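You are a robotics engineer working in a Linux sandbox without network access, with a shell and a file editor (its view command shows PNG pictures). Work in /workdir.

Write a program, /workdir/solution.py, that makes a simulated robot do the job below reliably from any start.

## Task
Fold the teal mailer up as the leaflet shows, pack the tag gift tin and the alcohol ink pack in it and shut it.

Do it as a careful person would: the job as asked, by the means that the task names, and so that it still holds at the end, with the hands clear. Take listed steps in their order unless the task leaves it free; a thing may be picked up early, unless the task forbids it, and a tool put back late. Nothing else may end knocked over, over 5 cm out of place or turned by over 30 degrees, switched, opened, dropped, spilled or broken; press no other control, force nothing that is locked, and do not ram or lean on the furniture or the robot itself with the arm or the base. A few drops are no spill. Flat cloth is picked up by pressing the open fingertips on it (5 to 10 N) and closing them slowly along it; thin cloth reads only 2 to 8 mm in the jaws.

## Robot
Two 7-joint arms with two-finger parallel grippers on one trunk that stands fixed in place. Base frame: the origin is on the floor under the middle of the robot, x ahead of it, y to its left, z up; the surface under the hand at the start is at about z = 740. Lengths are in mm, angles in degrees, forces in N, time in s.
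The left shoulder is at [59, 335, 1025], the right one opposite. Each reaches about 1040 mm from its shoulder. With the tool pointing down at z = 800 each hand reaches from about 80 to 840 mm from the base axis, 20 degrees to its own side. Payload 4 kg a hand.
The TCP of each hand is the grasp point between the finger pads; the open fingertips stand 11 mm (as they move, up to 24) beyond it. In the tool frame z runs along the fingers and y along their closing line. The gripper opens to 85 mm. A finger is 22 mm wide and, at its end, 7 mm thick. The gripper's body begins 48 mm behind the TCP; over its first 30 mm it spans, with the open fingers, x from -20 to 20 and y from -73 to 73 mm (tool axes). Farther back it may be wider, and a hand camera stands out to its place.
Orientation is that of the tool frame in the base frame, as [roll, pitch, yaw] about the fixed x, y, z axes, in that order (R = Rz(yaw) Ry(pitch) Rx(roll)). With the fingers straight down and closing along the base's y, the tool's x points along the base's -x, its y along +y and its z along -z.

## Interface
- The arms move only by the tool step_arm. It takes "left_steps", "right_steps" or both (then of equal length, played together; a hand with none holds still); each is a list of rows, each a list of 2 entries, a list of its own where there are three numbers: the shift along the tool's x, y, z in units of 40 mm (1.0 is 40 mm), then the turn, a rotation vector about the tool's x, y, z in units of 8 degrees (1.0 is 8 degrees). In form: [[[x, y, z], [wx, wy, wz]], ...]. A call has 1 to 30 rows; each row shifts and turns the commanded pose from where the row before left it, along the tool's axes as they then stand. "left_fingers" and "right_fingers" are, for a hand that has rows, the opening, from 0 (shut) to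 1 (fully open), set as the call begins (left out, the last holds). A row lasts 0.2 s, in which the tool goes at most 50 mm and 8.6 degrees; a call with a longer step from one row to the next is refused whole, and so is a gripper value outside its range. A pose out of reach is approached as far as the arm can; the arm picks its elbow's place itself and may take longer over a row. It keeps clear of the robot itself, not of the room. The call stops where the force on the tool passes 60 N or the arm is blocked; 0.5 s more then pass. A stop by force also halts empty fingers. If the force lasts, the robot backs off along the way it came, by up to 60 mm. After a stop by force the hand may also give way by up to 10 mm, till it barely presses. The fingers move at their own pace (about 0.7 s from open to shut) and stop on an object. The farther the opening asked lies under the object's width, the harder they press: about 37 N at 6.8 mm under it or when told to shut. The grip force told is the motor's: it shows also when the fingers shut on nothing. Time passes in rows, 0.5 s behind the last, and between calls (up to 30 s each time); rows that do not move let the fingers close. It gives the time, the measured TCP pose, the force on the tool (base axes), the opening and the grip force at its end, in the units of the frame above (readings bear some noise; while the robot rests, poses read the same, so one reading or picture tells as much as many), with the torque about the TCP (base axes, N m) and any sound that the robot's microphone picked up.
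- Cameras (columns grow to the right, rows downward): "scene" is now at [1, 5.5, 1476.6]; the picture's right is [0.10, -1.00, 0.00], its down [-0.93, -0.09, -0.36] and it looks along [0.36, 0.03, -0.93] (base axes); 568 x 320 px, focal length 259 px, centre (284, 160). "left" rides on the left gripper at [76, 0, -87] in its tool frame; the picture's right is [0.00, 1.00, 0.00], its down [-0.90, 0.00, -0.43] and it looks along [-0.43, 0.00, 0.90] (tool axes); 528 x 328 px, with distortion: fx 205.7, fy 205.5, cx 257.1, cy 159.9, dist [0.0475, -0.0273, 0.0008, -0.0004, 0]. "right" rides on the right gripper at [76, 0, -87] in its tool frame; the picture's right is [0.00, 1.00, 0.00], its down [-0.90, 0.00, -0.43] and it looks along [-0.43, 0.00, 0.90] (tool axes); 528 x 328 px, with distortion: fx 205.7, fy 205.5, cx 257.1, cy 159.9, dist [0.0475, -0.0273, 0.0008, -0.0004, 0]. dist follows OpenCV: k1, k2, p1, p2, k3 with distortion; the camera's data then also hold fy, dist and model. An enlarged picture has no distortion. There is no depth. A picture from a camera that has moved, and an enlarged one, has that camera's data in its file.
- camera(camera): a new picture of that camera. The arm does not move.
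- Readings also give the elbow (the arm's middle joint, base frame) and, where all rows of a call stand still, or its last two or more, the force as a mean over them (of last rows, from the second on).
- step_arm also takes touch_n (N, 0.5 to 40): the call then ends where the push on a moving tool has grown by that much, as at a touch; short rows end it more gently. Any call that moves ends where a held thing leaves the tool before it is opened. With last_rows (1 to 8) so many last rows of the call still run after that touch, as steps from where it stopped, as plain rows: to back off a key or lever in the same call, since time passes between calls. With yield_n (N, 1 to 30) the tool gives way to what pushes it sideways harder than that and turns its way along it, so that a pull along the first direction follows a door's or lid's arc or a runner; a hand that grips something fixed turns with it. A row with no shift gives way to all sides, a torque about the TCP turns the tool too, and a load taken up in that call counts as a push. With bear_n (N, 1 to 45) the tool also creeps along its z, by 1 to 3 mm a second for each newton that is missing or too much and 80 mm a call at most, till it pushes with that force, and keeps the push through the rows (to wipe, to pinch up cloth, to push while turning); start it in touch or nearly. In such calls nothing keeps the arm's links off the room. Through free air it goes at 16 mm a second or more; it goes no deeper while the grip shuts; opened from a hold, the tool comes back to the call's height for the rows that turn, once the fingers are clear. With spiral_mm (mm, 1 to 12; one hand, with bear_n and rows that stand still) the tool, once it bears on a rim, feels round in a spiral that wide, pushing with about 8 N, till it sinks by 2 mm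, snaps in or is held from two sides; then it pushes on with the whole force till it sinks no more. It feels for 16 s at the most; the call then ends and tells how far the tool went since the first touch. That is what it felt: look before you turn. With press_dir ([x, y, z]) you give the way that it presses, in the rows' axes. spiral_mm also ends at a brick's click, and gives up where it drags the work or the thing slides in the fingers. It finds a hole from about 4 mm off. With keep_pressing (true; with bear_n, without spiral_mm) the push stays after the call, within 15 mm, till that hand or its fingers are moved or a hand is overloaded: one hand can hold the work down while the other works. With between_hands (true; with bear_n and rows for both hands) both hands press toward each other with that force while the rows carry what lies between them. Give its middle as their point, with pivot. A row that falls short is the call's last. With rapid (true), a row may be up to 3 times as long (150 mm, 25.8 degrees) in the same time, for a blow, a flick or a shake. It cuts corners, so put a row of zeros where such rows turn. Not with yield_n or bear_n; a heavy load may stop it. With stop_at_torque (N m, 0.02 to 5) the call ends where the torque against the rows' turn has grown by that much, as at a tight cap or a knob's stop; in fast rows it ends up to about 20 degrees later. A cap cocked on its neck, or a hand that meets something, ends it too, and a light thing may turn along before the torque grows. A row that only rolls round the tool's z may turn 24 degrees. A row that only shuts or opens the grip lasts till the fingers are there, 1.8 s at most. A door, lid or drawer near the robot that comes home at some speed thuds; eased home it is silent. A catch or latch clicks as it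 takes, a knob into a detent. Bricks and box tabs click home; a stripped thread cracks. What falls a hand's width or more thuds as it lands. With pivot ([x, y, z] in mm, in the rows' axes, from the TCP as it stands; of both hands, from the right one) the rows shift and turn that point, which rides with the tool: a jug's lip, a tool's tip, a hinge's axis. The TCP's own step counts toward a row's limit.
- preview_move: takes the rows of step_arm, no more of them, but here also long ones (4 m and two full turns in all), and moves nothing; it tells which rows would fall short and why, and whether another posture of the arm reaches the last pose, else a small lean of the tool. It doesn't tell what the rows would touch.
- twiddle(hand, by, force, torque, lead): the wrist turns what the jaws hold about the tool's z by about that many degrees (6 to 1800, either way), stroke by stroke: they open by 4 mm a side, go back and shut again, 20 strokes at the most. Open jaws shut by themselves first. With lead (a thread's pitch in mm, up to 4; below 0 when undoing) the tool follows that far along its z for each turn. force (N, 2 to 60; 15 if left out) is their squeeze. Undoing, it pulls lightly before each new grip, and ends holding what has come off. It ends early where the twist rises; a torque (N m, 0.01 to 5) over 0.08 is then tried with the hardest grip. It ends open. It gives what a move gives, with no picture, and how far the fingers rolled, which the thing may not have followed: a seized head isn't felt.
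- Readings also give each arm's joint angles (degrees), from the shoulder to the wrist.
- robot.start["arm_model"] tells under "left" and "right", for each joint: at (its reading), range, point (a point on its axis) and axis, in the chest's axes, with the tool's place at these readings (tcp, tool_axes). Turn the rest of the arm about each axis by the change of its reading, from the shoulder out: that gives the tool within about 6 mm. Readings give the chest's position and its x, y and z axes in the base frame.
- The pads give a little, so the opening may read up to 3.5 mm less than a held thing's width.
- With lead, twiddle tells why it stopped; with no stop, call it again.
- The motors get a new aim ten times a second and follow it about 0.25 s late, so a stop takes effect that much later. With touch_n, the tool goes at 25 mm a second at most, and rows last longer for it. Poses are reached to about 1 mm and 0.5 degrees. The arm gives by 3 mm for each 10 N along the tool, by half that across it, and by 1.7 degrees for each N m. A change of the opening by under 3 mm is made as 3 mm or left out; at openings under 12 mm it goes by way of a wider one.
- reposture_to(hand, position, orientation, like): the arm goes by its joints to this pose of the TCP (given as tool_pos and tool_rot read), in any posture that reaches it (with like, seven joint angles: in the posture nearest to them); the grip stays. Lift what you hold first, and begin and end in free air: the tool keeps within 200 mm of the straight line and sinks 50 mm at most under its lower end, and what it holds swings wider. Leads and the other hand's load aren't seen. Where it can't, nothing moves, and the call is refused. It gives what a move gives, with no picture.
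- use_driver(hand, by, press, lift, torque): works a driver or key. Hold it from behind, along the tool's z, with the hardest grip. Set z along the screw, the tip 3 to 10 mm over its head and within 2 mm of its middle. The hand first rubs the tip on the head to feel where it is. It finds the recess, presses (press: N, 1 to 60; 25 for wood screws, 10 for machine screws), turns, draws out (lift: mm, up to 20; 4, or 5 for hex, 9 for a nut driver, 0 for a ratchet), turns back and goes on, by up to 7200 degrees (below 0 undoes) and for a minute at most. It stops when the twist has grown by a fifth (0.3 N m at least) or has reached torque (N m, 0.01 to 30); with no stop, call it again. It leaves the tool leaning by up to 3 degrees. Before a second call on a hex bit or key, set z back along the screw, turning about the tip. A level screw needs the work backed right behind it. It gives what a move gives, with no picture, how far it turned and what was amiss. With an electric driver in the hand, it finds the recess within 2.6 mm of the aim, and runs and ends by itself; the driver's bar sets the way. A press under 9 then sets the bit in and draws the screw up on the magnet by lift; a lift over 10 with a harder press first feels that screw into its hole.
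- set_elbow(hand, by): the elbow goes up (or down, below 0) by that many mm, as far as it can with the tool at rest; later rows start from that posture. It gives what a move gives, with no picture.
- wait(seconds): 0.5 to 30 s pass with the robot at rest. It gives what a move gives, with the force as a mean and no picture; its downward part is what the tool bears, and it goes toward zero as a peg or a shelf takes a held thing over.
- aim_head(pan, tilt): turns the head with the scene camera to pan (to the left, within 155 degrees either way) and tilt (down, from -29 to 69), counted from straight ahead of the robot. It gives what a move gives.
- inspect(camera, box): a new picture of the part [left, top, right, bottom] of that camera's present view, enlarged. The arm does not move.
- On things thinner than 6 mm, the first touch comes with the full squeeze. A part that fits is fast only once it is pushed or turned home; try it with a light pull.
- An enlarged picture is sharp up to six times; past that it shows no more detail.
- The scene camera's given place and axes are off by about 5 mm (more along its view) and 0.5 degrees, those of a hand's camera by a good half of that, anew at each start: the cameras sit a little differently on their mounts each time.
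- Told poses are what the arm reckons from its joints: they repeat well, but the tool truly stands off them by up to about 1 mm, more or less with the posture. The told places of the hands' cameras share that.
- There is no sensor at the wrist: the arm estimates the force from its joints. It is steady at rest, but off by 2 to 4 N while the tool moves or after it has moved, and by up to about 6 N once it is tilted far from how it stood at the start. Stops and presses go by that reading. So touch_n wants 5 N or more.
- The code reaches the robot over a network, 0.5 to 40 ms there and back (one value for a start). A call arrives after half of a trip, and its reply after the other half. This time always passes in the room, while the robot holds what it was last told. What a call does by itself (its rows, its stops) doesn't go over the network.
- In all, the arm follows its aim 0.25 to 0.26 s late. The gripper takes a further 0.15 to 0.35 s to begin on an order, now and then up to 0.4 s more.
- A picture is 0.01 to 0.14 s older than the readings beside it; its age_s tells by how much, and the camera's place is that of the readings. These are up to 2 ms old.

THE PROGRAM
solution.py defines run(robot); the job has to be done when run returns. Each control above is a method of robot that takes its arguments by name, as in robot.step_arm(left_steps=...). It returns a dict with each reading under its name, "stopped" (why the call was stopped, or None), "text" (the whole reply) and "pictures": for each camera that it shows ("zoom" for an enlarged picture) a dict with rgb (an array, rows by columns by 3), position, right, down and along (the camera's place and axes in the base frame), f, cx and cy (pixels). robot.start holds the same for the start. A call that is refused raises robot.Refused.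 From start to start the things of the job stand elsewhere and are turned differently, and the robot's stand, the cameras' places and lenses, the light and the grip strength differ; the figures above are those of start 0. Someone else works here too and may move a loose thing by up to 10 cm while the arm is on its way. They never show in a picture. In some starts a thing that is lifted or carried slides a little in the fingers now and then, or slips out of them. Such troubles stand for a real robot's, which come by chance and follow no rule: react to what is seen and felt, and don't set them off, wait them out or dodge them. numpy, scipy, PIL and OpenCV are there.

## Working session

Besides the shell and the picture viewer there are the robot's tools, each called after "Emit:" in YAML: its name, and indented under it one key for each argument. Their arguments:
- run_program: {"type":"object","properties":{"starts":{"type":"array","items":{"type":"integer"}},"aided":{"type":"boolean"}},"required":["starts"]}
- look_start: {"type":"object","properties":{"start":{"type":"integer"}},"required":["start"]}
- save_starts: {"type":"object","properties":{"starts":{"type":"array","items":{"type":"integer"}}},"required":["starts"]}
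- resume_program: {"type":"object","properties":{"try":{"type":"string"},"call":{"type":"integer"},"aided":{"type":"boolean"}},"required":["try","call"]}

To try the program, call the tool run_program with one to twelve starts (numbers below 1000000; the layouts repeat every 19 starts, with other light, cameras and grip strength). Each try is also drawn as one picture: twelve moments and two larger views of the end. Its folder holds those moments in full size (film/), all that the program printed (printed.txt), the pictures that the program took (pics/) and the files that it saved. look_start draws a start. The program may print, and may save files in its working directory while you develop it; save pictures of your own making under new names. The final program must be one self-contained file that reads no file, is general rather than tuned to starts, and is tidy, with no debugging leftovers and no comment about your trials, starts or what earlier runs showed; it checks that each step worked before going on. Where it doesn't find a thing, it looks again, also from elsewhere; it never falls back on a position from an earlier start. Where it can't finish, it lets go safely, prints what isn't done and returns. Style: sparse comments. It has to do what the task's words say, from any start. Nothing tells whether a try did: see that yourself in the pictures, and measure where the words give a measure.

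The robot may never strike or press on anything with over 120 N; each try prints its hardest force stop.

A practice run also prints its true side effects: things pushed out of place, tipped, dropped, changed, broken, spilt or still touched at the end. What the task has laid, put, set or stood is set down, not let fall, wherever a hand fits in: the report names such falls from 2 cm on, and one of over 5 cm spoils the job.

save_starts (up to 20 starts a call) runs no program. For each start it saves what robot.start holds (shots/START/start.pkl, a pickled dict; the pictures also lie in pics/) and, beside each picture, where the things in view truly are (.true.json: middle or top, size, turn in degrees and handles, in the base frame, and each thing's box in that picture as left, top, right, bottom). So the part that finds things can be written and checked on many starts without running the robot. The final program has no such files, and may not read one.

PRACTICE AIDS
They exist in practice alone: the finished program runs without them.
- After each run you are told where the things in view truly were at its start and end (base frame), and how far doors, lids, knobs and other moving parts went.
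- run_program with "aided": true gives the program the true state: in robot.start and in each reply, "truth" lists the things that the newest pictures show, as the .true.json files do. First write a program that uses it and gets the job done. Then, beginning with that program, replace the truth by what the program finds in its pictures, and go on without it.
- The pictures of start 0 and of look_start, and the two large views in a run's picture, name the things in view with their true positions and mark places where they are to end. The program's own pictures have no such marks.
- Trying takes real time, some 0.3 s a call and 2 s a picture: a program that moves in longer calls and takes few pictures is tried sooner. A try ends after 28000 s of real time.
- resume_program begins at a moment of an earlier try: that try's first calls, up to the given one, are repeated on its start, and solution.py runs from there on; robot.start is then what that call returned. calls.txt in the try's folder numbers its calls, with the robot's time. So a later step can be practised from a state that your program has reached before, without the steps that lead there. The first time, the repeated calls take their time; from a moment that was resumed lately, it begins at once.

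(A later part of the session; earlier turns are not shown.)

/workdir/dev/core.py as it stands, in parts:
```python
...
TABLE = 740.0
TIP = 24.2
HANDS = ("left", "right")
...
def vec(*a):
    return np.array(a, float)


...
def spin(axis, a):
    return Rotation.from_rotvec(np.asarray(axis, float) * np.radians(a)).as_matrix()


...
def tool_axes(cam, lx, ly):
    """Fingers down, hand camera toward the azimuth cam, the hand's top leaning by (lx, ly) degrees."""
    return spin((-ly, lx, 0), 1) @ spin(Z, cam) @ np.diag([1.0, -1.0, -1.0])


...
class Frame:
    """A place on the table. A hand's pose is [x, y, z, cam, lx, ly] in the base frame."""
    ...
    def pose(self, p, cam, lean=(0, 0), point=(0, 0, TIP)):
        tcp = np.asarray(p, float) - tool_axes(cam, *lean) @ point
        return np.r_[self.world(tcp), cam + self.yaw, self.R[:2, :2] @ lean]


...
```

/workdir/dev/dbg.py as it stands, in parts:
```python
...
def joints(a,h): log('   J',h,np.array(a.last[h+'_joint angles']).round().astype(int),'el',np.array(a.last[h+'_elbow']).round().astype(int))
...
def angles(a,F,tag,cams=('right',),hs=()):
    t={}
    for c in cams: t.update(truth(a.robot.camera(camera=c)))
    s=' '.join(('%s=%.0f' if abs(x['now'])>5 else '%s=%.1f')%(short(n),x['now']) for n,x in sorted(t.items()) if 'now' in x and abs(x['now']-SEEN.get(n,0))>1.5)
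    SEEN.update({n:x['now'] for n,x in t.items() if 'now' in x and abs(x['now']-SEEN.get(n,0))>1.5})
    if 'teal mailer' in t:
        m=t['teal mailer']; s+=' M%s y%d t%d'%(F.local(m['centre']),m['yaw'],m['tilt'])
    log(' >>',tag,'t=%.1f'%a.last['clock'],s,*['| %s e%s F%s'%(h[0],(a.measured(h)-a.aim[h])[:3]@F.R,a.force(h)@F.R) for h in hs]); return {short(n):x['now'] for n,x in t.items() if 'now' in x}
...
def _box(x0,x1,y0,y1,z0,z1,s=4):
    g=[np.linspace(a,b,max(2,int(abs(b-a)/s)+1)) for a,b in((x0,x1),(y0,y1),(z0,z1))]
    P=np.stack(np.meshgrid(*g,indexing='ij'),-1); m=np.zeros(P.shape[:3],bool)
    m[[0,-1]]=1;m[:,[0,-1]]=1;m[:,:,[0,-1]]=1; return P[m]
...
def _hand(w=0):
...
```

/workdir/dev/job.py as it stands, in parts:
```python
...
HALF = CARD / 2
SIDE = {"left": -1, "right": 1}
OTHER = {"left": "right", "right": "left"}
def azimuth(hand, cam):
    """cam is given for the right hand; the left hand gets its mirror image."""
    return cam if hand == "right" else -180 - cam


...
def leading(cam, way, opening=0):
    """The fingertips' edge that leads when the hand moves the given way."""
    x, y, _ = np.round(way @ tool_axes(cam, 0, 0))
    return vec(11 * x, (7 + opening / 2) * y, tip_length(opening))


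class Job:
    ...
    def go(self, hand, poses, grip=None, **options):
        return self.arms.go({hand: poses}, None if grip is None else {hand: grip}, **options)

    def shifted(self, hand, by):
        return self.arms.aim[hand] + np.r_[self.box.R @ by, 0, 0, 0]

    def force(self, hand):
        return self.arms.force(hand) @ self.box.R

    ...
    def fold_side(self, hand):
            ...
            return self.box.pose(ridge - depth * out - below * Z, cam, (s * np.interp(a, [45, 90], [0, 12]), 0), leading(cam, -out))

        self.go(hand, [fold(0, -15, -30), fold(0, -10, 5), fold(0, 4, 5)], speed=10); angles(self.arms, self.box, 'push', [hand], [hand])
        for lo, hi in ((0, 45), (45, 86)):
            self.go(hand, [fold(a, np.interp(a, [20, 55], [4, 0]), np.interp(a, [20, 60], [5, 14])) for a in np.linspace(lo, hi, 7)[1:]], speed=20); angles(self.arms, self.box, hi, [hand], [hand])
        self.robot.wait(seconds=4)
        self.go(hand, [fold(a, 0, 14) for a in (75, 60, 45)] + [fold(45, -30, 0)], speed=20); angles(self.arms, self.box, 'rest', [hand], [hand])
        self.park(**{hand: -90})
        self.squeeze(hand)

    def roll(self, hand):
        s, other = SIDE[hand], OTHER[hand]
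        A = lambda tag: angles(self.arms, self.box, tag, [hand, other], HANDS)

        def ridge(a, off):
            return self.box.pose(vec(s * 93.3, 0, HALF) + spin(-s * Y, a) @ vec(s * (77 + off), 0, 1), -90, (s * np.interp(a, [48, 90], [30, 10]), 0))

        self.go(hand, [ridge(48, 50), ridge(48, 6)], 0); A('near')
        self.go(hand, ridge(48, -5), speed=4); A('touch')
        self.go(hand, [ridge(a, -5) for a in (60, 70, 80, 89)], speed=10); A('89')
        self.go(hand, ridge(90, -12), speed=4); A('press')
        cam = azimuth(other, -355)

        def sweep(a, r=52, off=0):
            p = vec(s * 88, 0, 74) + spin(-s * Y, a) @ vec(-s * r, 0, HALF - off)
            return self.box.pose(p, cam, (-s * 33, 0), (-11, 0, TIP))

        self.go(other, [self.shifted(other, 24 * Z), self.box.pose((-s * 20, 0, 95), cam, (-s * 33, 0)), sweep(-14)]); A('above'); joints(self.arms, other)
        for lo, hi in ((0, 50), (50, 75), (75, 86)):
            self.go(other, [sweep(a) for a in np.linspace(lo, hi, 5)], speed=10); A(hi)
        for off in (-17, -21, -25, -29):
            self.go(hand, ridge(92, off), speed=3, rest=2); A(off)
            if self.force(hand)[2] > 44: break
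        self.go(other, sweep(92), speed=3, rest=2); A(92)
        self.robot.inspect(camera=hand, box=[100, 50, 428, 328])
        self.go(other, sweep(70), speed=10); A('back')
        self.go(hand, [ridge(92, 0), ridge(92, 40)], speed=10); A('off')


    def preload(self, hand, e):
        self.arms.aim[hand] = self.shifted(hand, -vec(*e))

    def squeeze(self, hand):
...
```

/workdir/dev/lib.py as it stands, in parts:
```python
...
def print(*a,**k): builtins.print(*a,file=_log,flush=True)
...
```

```bash
cd /workdir; dev/lg | cut -c1-170
```

```text
== fold_side("right")
hold t=291.4 | l e[-0.4 2.1 9.8] F[-3.4 -0.5 22.4] w0.0 j53,144
 J left [-2 63 -61 98 62 53 144] el [431 352 1223]
 pry felt 8.9 lag 5.5 depth 3.6
 >> pried t=297.9 BW=89 FW=89 LBE=83 LFE=85 RBE=83 RFE=85 RIW=47 RWT=10 M[0. 0. 1.] y-90 t0 | r e[2.5 -1. 2.4] F[6.9 -2.1 6.2]
 >> free t=298.8 RIW=19 RWT=-0.6 M[0. 0. 1.] y-90 t0
 >> 60 t=302.4 RIW=44 ROW=7 RWT=12 M[0. 0. 1.] y-90 t0 | r e[-0.7 -1.9 0.2] F[3.6 -0.2 -0.4]
 >> 120 t=304.0 RIW=110 ROW=10 M[0. 0. 1.] y-90 t0 | r e[-0.5 -1.9 0.5] F[2.8 -0.5 -1. ]
 >> 180 t=305.5 RIW=154 ROW=-0.1 RWT=26 M[0. 0. 1.] y-90 t0 | r e[-2. -1.9 5.5] F[1.1 -3.6 13.3]
 >> rest t=318.1 RIW=92 RWT=12 M[0. 0. 1.] y-90 t0
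 >> push t=320.3 RIW=96 M[0. 0. 1.] y-90 t0 | r e[6.7 -2. -0.4] F[11. -1.1 2.1]
 >> 45 t=322.0 BW=87 RIW=93 ROW=50 RWT=14 M[0. 0. 1.] y-90 t0 | r e[1.1 -1.2 -0.6] F[4.3 -0.2 1.1]
 >> 86 t=323.8 RBE=89 RFE=89 ROW=85 RWT=12 M[0. 0. 1.] y-90 t0 | r e[0.5 -1.6 0. ] F[2.4 -0.7 -1.8]
 >> rest t=330.0 RBE=83 RFE=86 ROW=47 M[0. 0. 1.] y-90 t0 | r e[-0.4 -1.2 -0.4] F[-0.5 0. 0. ]
 ELBOW t=336.9 right [347.1 -534. 1255.9]
 >> near w55.1 g0 L22 t=336.9 RIW=99 ROW=44 M[0. 0. 1.] y-90 t0 | r e[-0.5 -0.6 0.5] F[3. -2.6 -1.4]
 >> up w55.4 g0 L22 t=338.8 BW=84 RBE=89 RFE=89 RIW=93 ROW=86 M[0. 0. 1.] y-90 t0 | r e[1. -0.2 -0.3] F[3.3 -1.9 -2.7]
 NEAR t=338.8 hands 5 mm at row 5/6
 >> down w55.4 g0 L22 t=340.8 RIW=115 RWT=14 M[0. 0. 1.] y-90 t0 | r e[0.2 -0.2 -0.3] F[0.4 -0.3 0.9]
 NEAR t=340.8 hands 7 mm at row 0/2
 >> mid w56.8 g4 L20 t=341.8 RIW=122 RWT=11 M[4. -0. 1.] y-90 t0 | r e[-6.4 -0.4 1. ] F[-9.3 1.2 -1.3]
 NEAR t=341.8 hands 13 mm at row 0/5
 >> 30 w44.6 g8 L19 t=343.7 RIW=131 ROW=90 RWT=12 M[6. -0. 1.] y-90 t0 | r e[-3.8 -0.4 0.5] F[0.4 -1. 1.6]
 NEAR t=343.7 hands 12 mm at row 0/2
 TEXT t=344.6 stopped in row 1 (right hand): the held thing left the tool; the commanded pose is now the measured one
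 NEAR t=344.6 hands 14 mm at row 0/2
 >> centre w30.0 g0 L1 t=345.5 RIW=135 RWT=17 M[9. -0. 1.] y-90 t0 | r e[-0.3 0. 0.4] F[0.2 -0.8 -0.9]
 >> shut w9.2 g25 L1 t=352.5 RIW=120 RWT=59 M[-1. -1. 2.] y-90 t0 | r e[0.4 -0. -0.6] F[0.4 0.1 1.3]
 NEAR t=352.5 hands 18 mm at row 2/5
 >> 20 w9.2 g26 L0 t=354.1 M[-1. -1. 1.] y-90 t0 | r e[0.4 -0. 5.3] F[2.5 -3.6 11.3]
 NEAR t=354.1 hands 16 mm at row 2/5
 >> 14 w9.2 g25 L0 t=355.6 M[-1. -1. 1.] y-90 t0 | r e[0.3 0.1 11.2] F[4.1 -5.7 21.7]
 NEAR t=355.6 hands 16 mm at row 2/5
 >> 8 w9.2 g24 L0 t=357.1 M[-1. -1. 1.] y-90 t0 | r e[0.3 0.4 14.6] F[5.4 -7.1 28.6]
 NEAR t=357.1 hands 15 mm at row 2/5
 >> 2 w9.2 g25 L0 t=358.6 RIW=119 RWT=61 M[-1. 0. 1.] y-90 t0 | r e[0.3 1.8 15.2] F[5.5 -5.3 28.6]
 NEAR t=358.6 hands 14 mm at row 0/3
 >> open w30.4 g0 L0 t=361.2 RIW=121 RWT=47 M[-1. 0. 1.] y-90 t0 | r e[0.1 1.9 15.3] F[0.3 -0.5 0.5]
 NEAR t=361.2 hands 19 mm at row 0/3
 >> done w30.0 g0 L1 t=362.4 RBE=83 RFE=86 RIW=86 ROW=52 RWT=30 M[1. -1. 1.] y-90 t0 | r e[0.5 0.2 0.7] F[0.2 -1.1 -0.1]
```

```bash
cd /workdir; cat > dev/g2.py <<'E'
import sys,os; os.chdir('/tmp')
src=open('/workdir/dev/core.py').read()+open('/workdir/dev/dbg.py').read()+open('/workdir/dev/job.py').read()
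exec(src)
F0=Frame(0,0,0); H={w:_hand(w)[::2] for w in (0,30,55,85)}
def pts(q,w=0): return H[w]@tool_axes(*q[3:]).T+q[:3]-(0,0,TABLE)
def gap(P,Q): return cKDTree(P).query(Q)[0].min()
def plane(u0,u1,v0,v1,z0,z1): return _box(u0,u1,v0,v1,z0,z1,3)
FW=plane(-90,90,-57.8,-55.2,0,70); BWL=np.vstack([plane(-90,90,55.2,57.8,0,70),plane(-82,82,55.2,57.8,70,241),plane(-141,141,55.2,57.8,95,165)])
LW=plane(-94.6,-85.2,-57,57,0,72)
E
python3 - <<'E'
exec(open('/workdir/dev/g2.py').read())
for camA,leanA in ((-135,33),(-135,38),(-135,43),(-150,35),(-120,43),(-90,45)):
    R=tool_axes(camA,-leanA,0); c=max([vec(x,y,TIP) for x in(-11,11) for y in (-7,7)],key=lambda p:(R@p)[0])
    A=pts(F0.pose((85,-3,22),camA,(-leanA,0),c)); 
    print(camA,leanA,'low',A[:,2].min().round(),'FW',gap(A,FW).round(),'lid',gap(A,BWL).round(),'LW',gap(A,LW).round(),'u>85 above 30:',A[(A[:,2]>30)&(A[:,2]<75),0].max().round(),end=' B: ')
    for camB,leanB in ((-90,10),(-90,18),(-135,8),(-45,8),(-355,5)):
        B=pts(F0.pose((88,-8,72),camB,(leanB,0))); print((camB,leanB),gap(A,B).round(),gap(B,BWL).round(),end='; ')
    print()
E
```

```text
-135 33 low 13.0 FW 1.0 lid 3.0 LW 25.0 u>85 above 30: 82.0 B: (-90, 10) 1.0 27.0; (-90, 18) 2.0 29.0; (-135, 8) 5.0 6.0; (-45, 8) 2.0 6.0; (-355, 5) 3.0 1.0; 
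-135 38 low 11.0 FW 1.0 lid 4.0 LW 16.0 u>85 above 30: 81.0 B: (-90, 10) 5.0 27.0; (-90, 18) 6.0 29.0; (-135, 8) 9.0 6.0; (-45, 8) 5.0 6.0; (-355, 5) 6.0 1.0; 
-135 43 low 9.0 FW 1.0 lid 4.0 LW 3.0 u>85 above 30: 80.0 B: (-90, 10) 10.0 27.0; (-90, 18) 11.0 29.0; (-135, 8) 13.0 6.0; (-45, 8) 12.0 6.0; (-355, 5) 10.0 1.0; 
-150 35 low 12.0 FW 0.0 lid 1.0 LW 7.0 u>85 above 30: 81.0 B: (-90, 10) 10.0 27.0; (-90, 18) 12.0 29.0; (-135, 8) 11.0 6.0; (-45, 8) 12.0 6.0; (-355, 5) 10.0 1.0; 
-120 43 low 11.0 FW 2.0 lid 16.0 LW 7.0 u>85 above 30: 81.0 B: (-90, 10) 3.0 27.0; (-90, 18) 8.0 29.0; (-135, 8) 6.0 6.0; (-45, 8) 2.0 6.0; (-355, 5) 7.0 1.0; 
-90 45 low 16.0 FW 16.0 lid 1.0 LW 30.0 u>85 above 30: 81.0 B: (-90, 10) 3.0 27.0; (-90, 18) 9.0 29.0; (-135, 8) 1.0 6.0; (-45, 8) 4.0 6.0; (-355, 5) 5.0 1.0; 
```

```bash
cd /workdir; python3 - <<'E'
s=open('dev/job.py').read()
a=s.index("    def roll(self, hand):"); b=s.index("    def exp2(self):")
s=s[:a]+'''    def roll(self, hand):
        s, other = SIDE[hand], OTHER[hand]
        A = lambda tag: angles(self.arms, self.box, tag, [hand, other], HANDS)

        def ridge(a, off):
            return self.box.pose(vec(s * 93.3, -40, HALF) + spin(-s * Y, a) @ vec(s * (77 + off), 0, 1), -90, (s * np.interp(a, [46, 90], [30, 12]), -8))

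        self.go(hand, [ridge(46, 50), ridge(46, 6)], 0); A('near')
        self.go(hand, ridge(46, -5), speed=4); A('touch')
        self.go(hand, [ridge(a, -5) for a in (60, 70, 80, 90)], speed=10); A('90')
        self.go(hand, ridge(91, -9), speed=4); A('press')
        lean = (-s * 42, 0)

        def sweep(a, r=52):
            p = vec(s * 88, 4, 74) + spin(-s * Y, a) @ vec(-s * r, 0, HALF)
            return self.box.pose(p, -90, lean, leading(-90, s * X))

        self.go(other, [self.shifted(other, 24 * Z), self.box.pose((-s * 25, 0, 90), azimuth(other, -45), (-s * 10, 0)), sweep(-25, 70), sweep(-8)]); A('above'); joints(self.arms, other)
        for lo, hi, b in ((0, 55, 91), (55, 78, 93), (78, 90, 95), (90, 97, 95)):
            self.arms.go({other: [sweep(a) for a in np.linspace(lo, hi, 5)], hand: [ridge(a, -9) for a in np.linspace(b - 1, b, 5)]}, speed=10); A(hi)
        for off in (-14, -18, -22, -26, -30):
            self.go(hand, ridge(95, off), speed=3, rest=2); A(off)
            if self.force(hand)[2] > 40: break
        self.robot.inspect(camera=other, box=[100, 50, 428, 328])
        self.go(other, sweep(70), speed=10); A('back')
        self.go(hand, [ridge(95, 0), ridge(95, 40)], speed=10); A('off')

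'''
s=s.replace("        self.squeeze(hand)\n","        self.roll(hand)\n")
s+='''    def preload(self, hand, e):
        self.arms.aim[hand] = self.shifted(hand, -vec(*e))
'''
open('dev/job.py','w').write(s)
E
python3 - <<'E'
exec(open('/workdir/dev/g2.py').read())
A=pts(F0.pose((88,4,22),-90,(-42,0),leading(-90,X))); B=pts(F0.pose((86,-40,70),-90,(12,-8)))
print(gap(A,B),gap(A,FW),gap(A,BWL),gap(A,LW),gap(B,BWL))
E
awk '$2>329 && $2<336' runs/045*/calls.txt | tr '\n' ';'; dev/mk 'preload("left",(-0.4,2.1,9.8))' 'roll("right")'
```

```text
15.629016764916251 20.550532978762295 5.321295136029498 40.45291533656128 76.39222998843083
213 330.0 s step_arm;214 330.0 s camera;215 331.7 s step_arm;216 334.6 s step_arm;Traceback (most recent call last):
  File "<stdin>", line 2, in <module>
ValueError: substring not found
```

```bash
cd /workdir; cat dev/core.py; cat dev/mk; cat dev/lg
```

```text
import cv2
import numpy as np
from scipy.spatial.transform import Rotation

TABLE = 740.0
TIP = 24.2
HANDS = ("left", "right")
SIDE = {"left": -1, "right": 1}
X, Y, Z = np.eye(3)


def vec(*a):
    return np.array(a, float)


def sin(a):
    return np.sin(np.radians(a))


def cos(a):
    return np.cos(np.radians(a))


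def spin(axis, a):
    return Rotation.from_rotvec(np.asarray(axis, float) * np.radians(a)).as_matrix()


def wrap(a, period=360):
    return (a + period / 2) % period - period / 2


def tool_axes(cam, lx, ly):
    """Fingers down, hand camera toward the azimuth cam, the hand's top leaning by (lx, ly) degrees."""
    return spin((-ly, lx, 0), 1) @ spin(Z, cam) @ np.diag([1.0, -1.0, -1.0])


def tool_angles(R, near):
    up = -R[:, 2]
    lean = up[:2] / max(np.hypot(*up[:2]), 1e-9) * np.degrees(np.arccos(min(up[2], 1)))
    x = tool_axes(0, *lean).T @ R[:, 0]
    return np.r_[near + wrap(-np.degrees(np.arctan2(x[1], x[0])) - near), lean]


def tip_length(opening):
    return TIP - 13.2 * (opening / 85) ** 2.5


class Frame:
    """A place on the table. A hand's pose is [x, y, z, cam, lx, ly] in the base frame."""

    def __init__(self, x, y, yaw):
        self.yaw, self.o, self.R = yaw, vec(x, y, TABLE), spin(Z, yaw)

    def world(self, p):
        return np.asarray(p, float) @ self.R.T + self.o

    def local(self, p):
        return (np.asarray(p, float) - self.o) @ self.R

    def pose(self, p, cam, lean=(0, 0), point=(0, 0, TIP)):
        tcp = np.asarray(p, float) - tool_axes(cam, *lean) @ point
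        return np.r_[self.world(tcp), cam + self.yaw, self.R[:2, :2] @ lean]


class Arms:
    def __init__(self, robot):
        self.robot, self.last = robot, robot.start
        self.aim = {}
        for hand in HANDS:
            self.aim[hand] = vec(0, 0, 0, -180 + SIDE[hand] * (self.last[hand + "_joint angles"][6] - 160), 0, 0)
            self.aim[hand] = self.measured(hand)

    def measured(self, hand):
        R = Rotation.from_euler("xyz", self.last[hand + "_tool_rot"], degrees=True).as_matrix()
        return np.r_[self.last[hand + "_tool_pos"], tool_angles(R, self.aim[hand][3])]

    def force(self, hand):
        return np.array(self.last[hand + "_ft_force"])

    def opening(self, hand):
        return self.last[hand + "_gripper_width"]

    def rows(self, hand, path):
        rows = []
        for a, b in zip([self.aim[hand], *path], path):
            Ra, Rb = tool_axes(*a[3:]), tool_axes(*b[3:])
            turn = np.degrees(Rotation.from_matrix(Ra.T @ Rb).as_rotvec())
            rows.append([(Ra.T @ (b[:3] - a[:3]) / 40).tolist(), (turn / 8).tolist()])
        return rows

    def tangled(self, hand):
        elbow = self.last[hand + "_elbow"]
        return self.last[hand + "_joint angles"][5] < 12 or not 250 < abs(elbow[1]) < 480 or elbow[2] < 1330

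    def reposture(self, hand, pose):
        """Goes to the pose with the elbow up."""
        roll = 160 + (pose[3] + 180) * (1 if hand == "right" else -1)
        turn = Rotation.from_matrix(tool_axes(*pose[3:])).as_euler("xyz", degrees=True)
        t0 = self.last['clock']
        self.last = self.robot.reposture_to(hand=hand, position=pose[:3].tolist(), orientation=turn.tolist(), like=[0, 15, -15, 105, 5, 66, float(np.clip(roll, -170, 170))])
        trace(self.last); log('  reposture %.1f s' % (self.last['clock'] - t0)); joints(self, hand)
        self.aim[hand] = pose

    def go(self, ways, grip=None, speed=35, rest=0, **options):
        """Moves the hands through their poses together, at speed mm a row. False if that was cut short."""
        grip = grip or {}
        ways = {h: np.vstack([self.aim[h], np.reshape(ways.get(h, []), (-1, 6))]) for h in {*ways, *grip}}
        n = max(map(len, ways.values()))
        ways = {h: np.vstack([w, *[w[-1]] * (n - len(w))]) for h, w in ways.items()}
        paths = {h: [] for h in ways}
        for i in range(n - 1):
            steps = [w[i + 1] - w[i] for w in ways.values()]
            k = max(max(np.linalg.norm(d[:3]) / speed, np.linalg.norm(d[3:]) / 7.5) for d in steps)
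            for h, w in ways.items():
                paths[h] += list(np.linspace(w[i], w[i + 1], int(np.ceil(max(k, 0.5))) + 1)[1:])
        paths = {h: p + [ways[h][-1]] * rest for h, p in paths.items()}
        while any(paths.values()):
            call = {h + "_steps": self.rows(h, p[:30]) for h, p in paths.items()}
            call.update({h + "_fingers": float(np.clip(w / 85, 0, 1)) for h, w in grip.items()})
            watch(self, {h: p[:30] for h, p in paths.items()}, grip)
            self.last = self.robot.step_arm(**call, **options)
            trace(self.last)
            stop = self.last["stopped"] or ""
            if stop or "out of reach" in self.last["text"]:
                self.aim.update({h: self.measured(h) for h in paths})
                if "held thing" not in stop:
                    raise SystemExit
                done = min(range(len(next(iter(call.values())))), key=lambda i: sum(np.linalg.norm(p[i] - self.aim[h]) for h, p in paths.items()))
                paths = {h: p[done:] for h, p in paths.items()}
            else:
                self.aim.update({h: p[:30][-1] for h, p in paths.items()})
                paths = {h: p[30:] for h, p in paths.items()}
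        return True
#!/bin/bash
cd /workdir/dev; (cat core.py dbg.py job.py r.py; python3 -c "import sys; print('STEPS=',sys.argv[1:])" "$@") > ../solution.py
#!/bin/bash
d=$(ls -d /workdir/runs/* | sort -V | tail -1); [ -n "$1" ] && [ "$1" != "-" ] && d=$(ls -d /workdir/runs/$1*|tail -1)
cat $d/log.txt | cut -c1-220 | sed 's/  */ /g; s/\[ /[/g'; cat $d/printed.txt | tail -15
```

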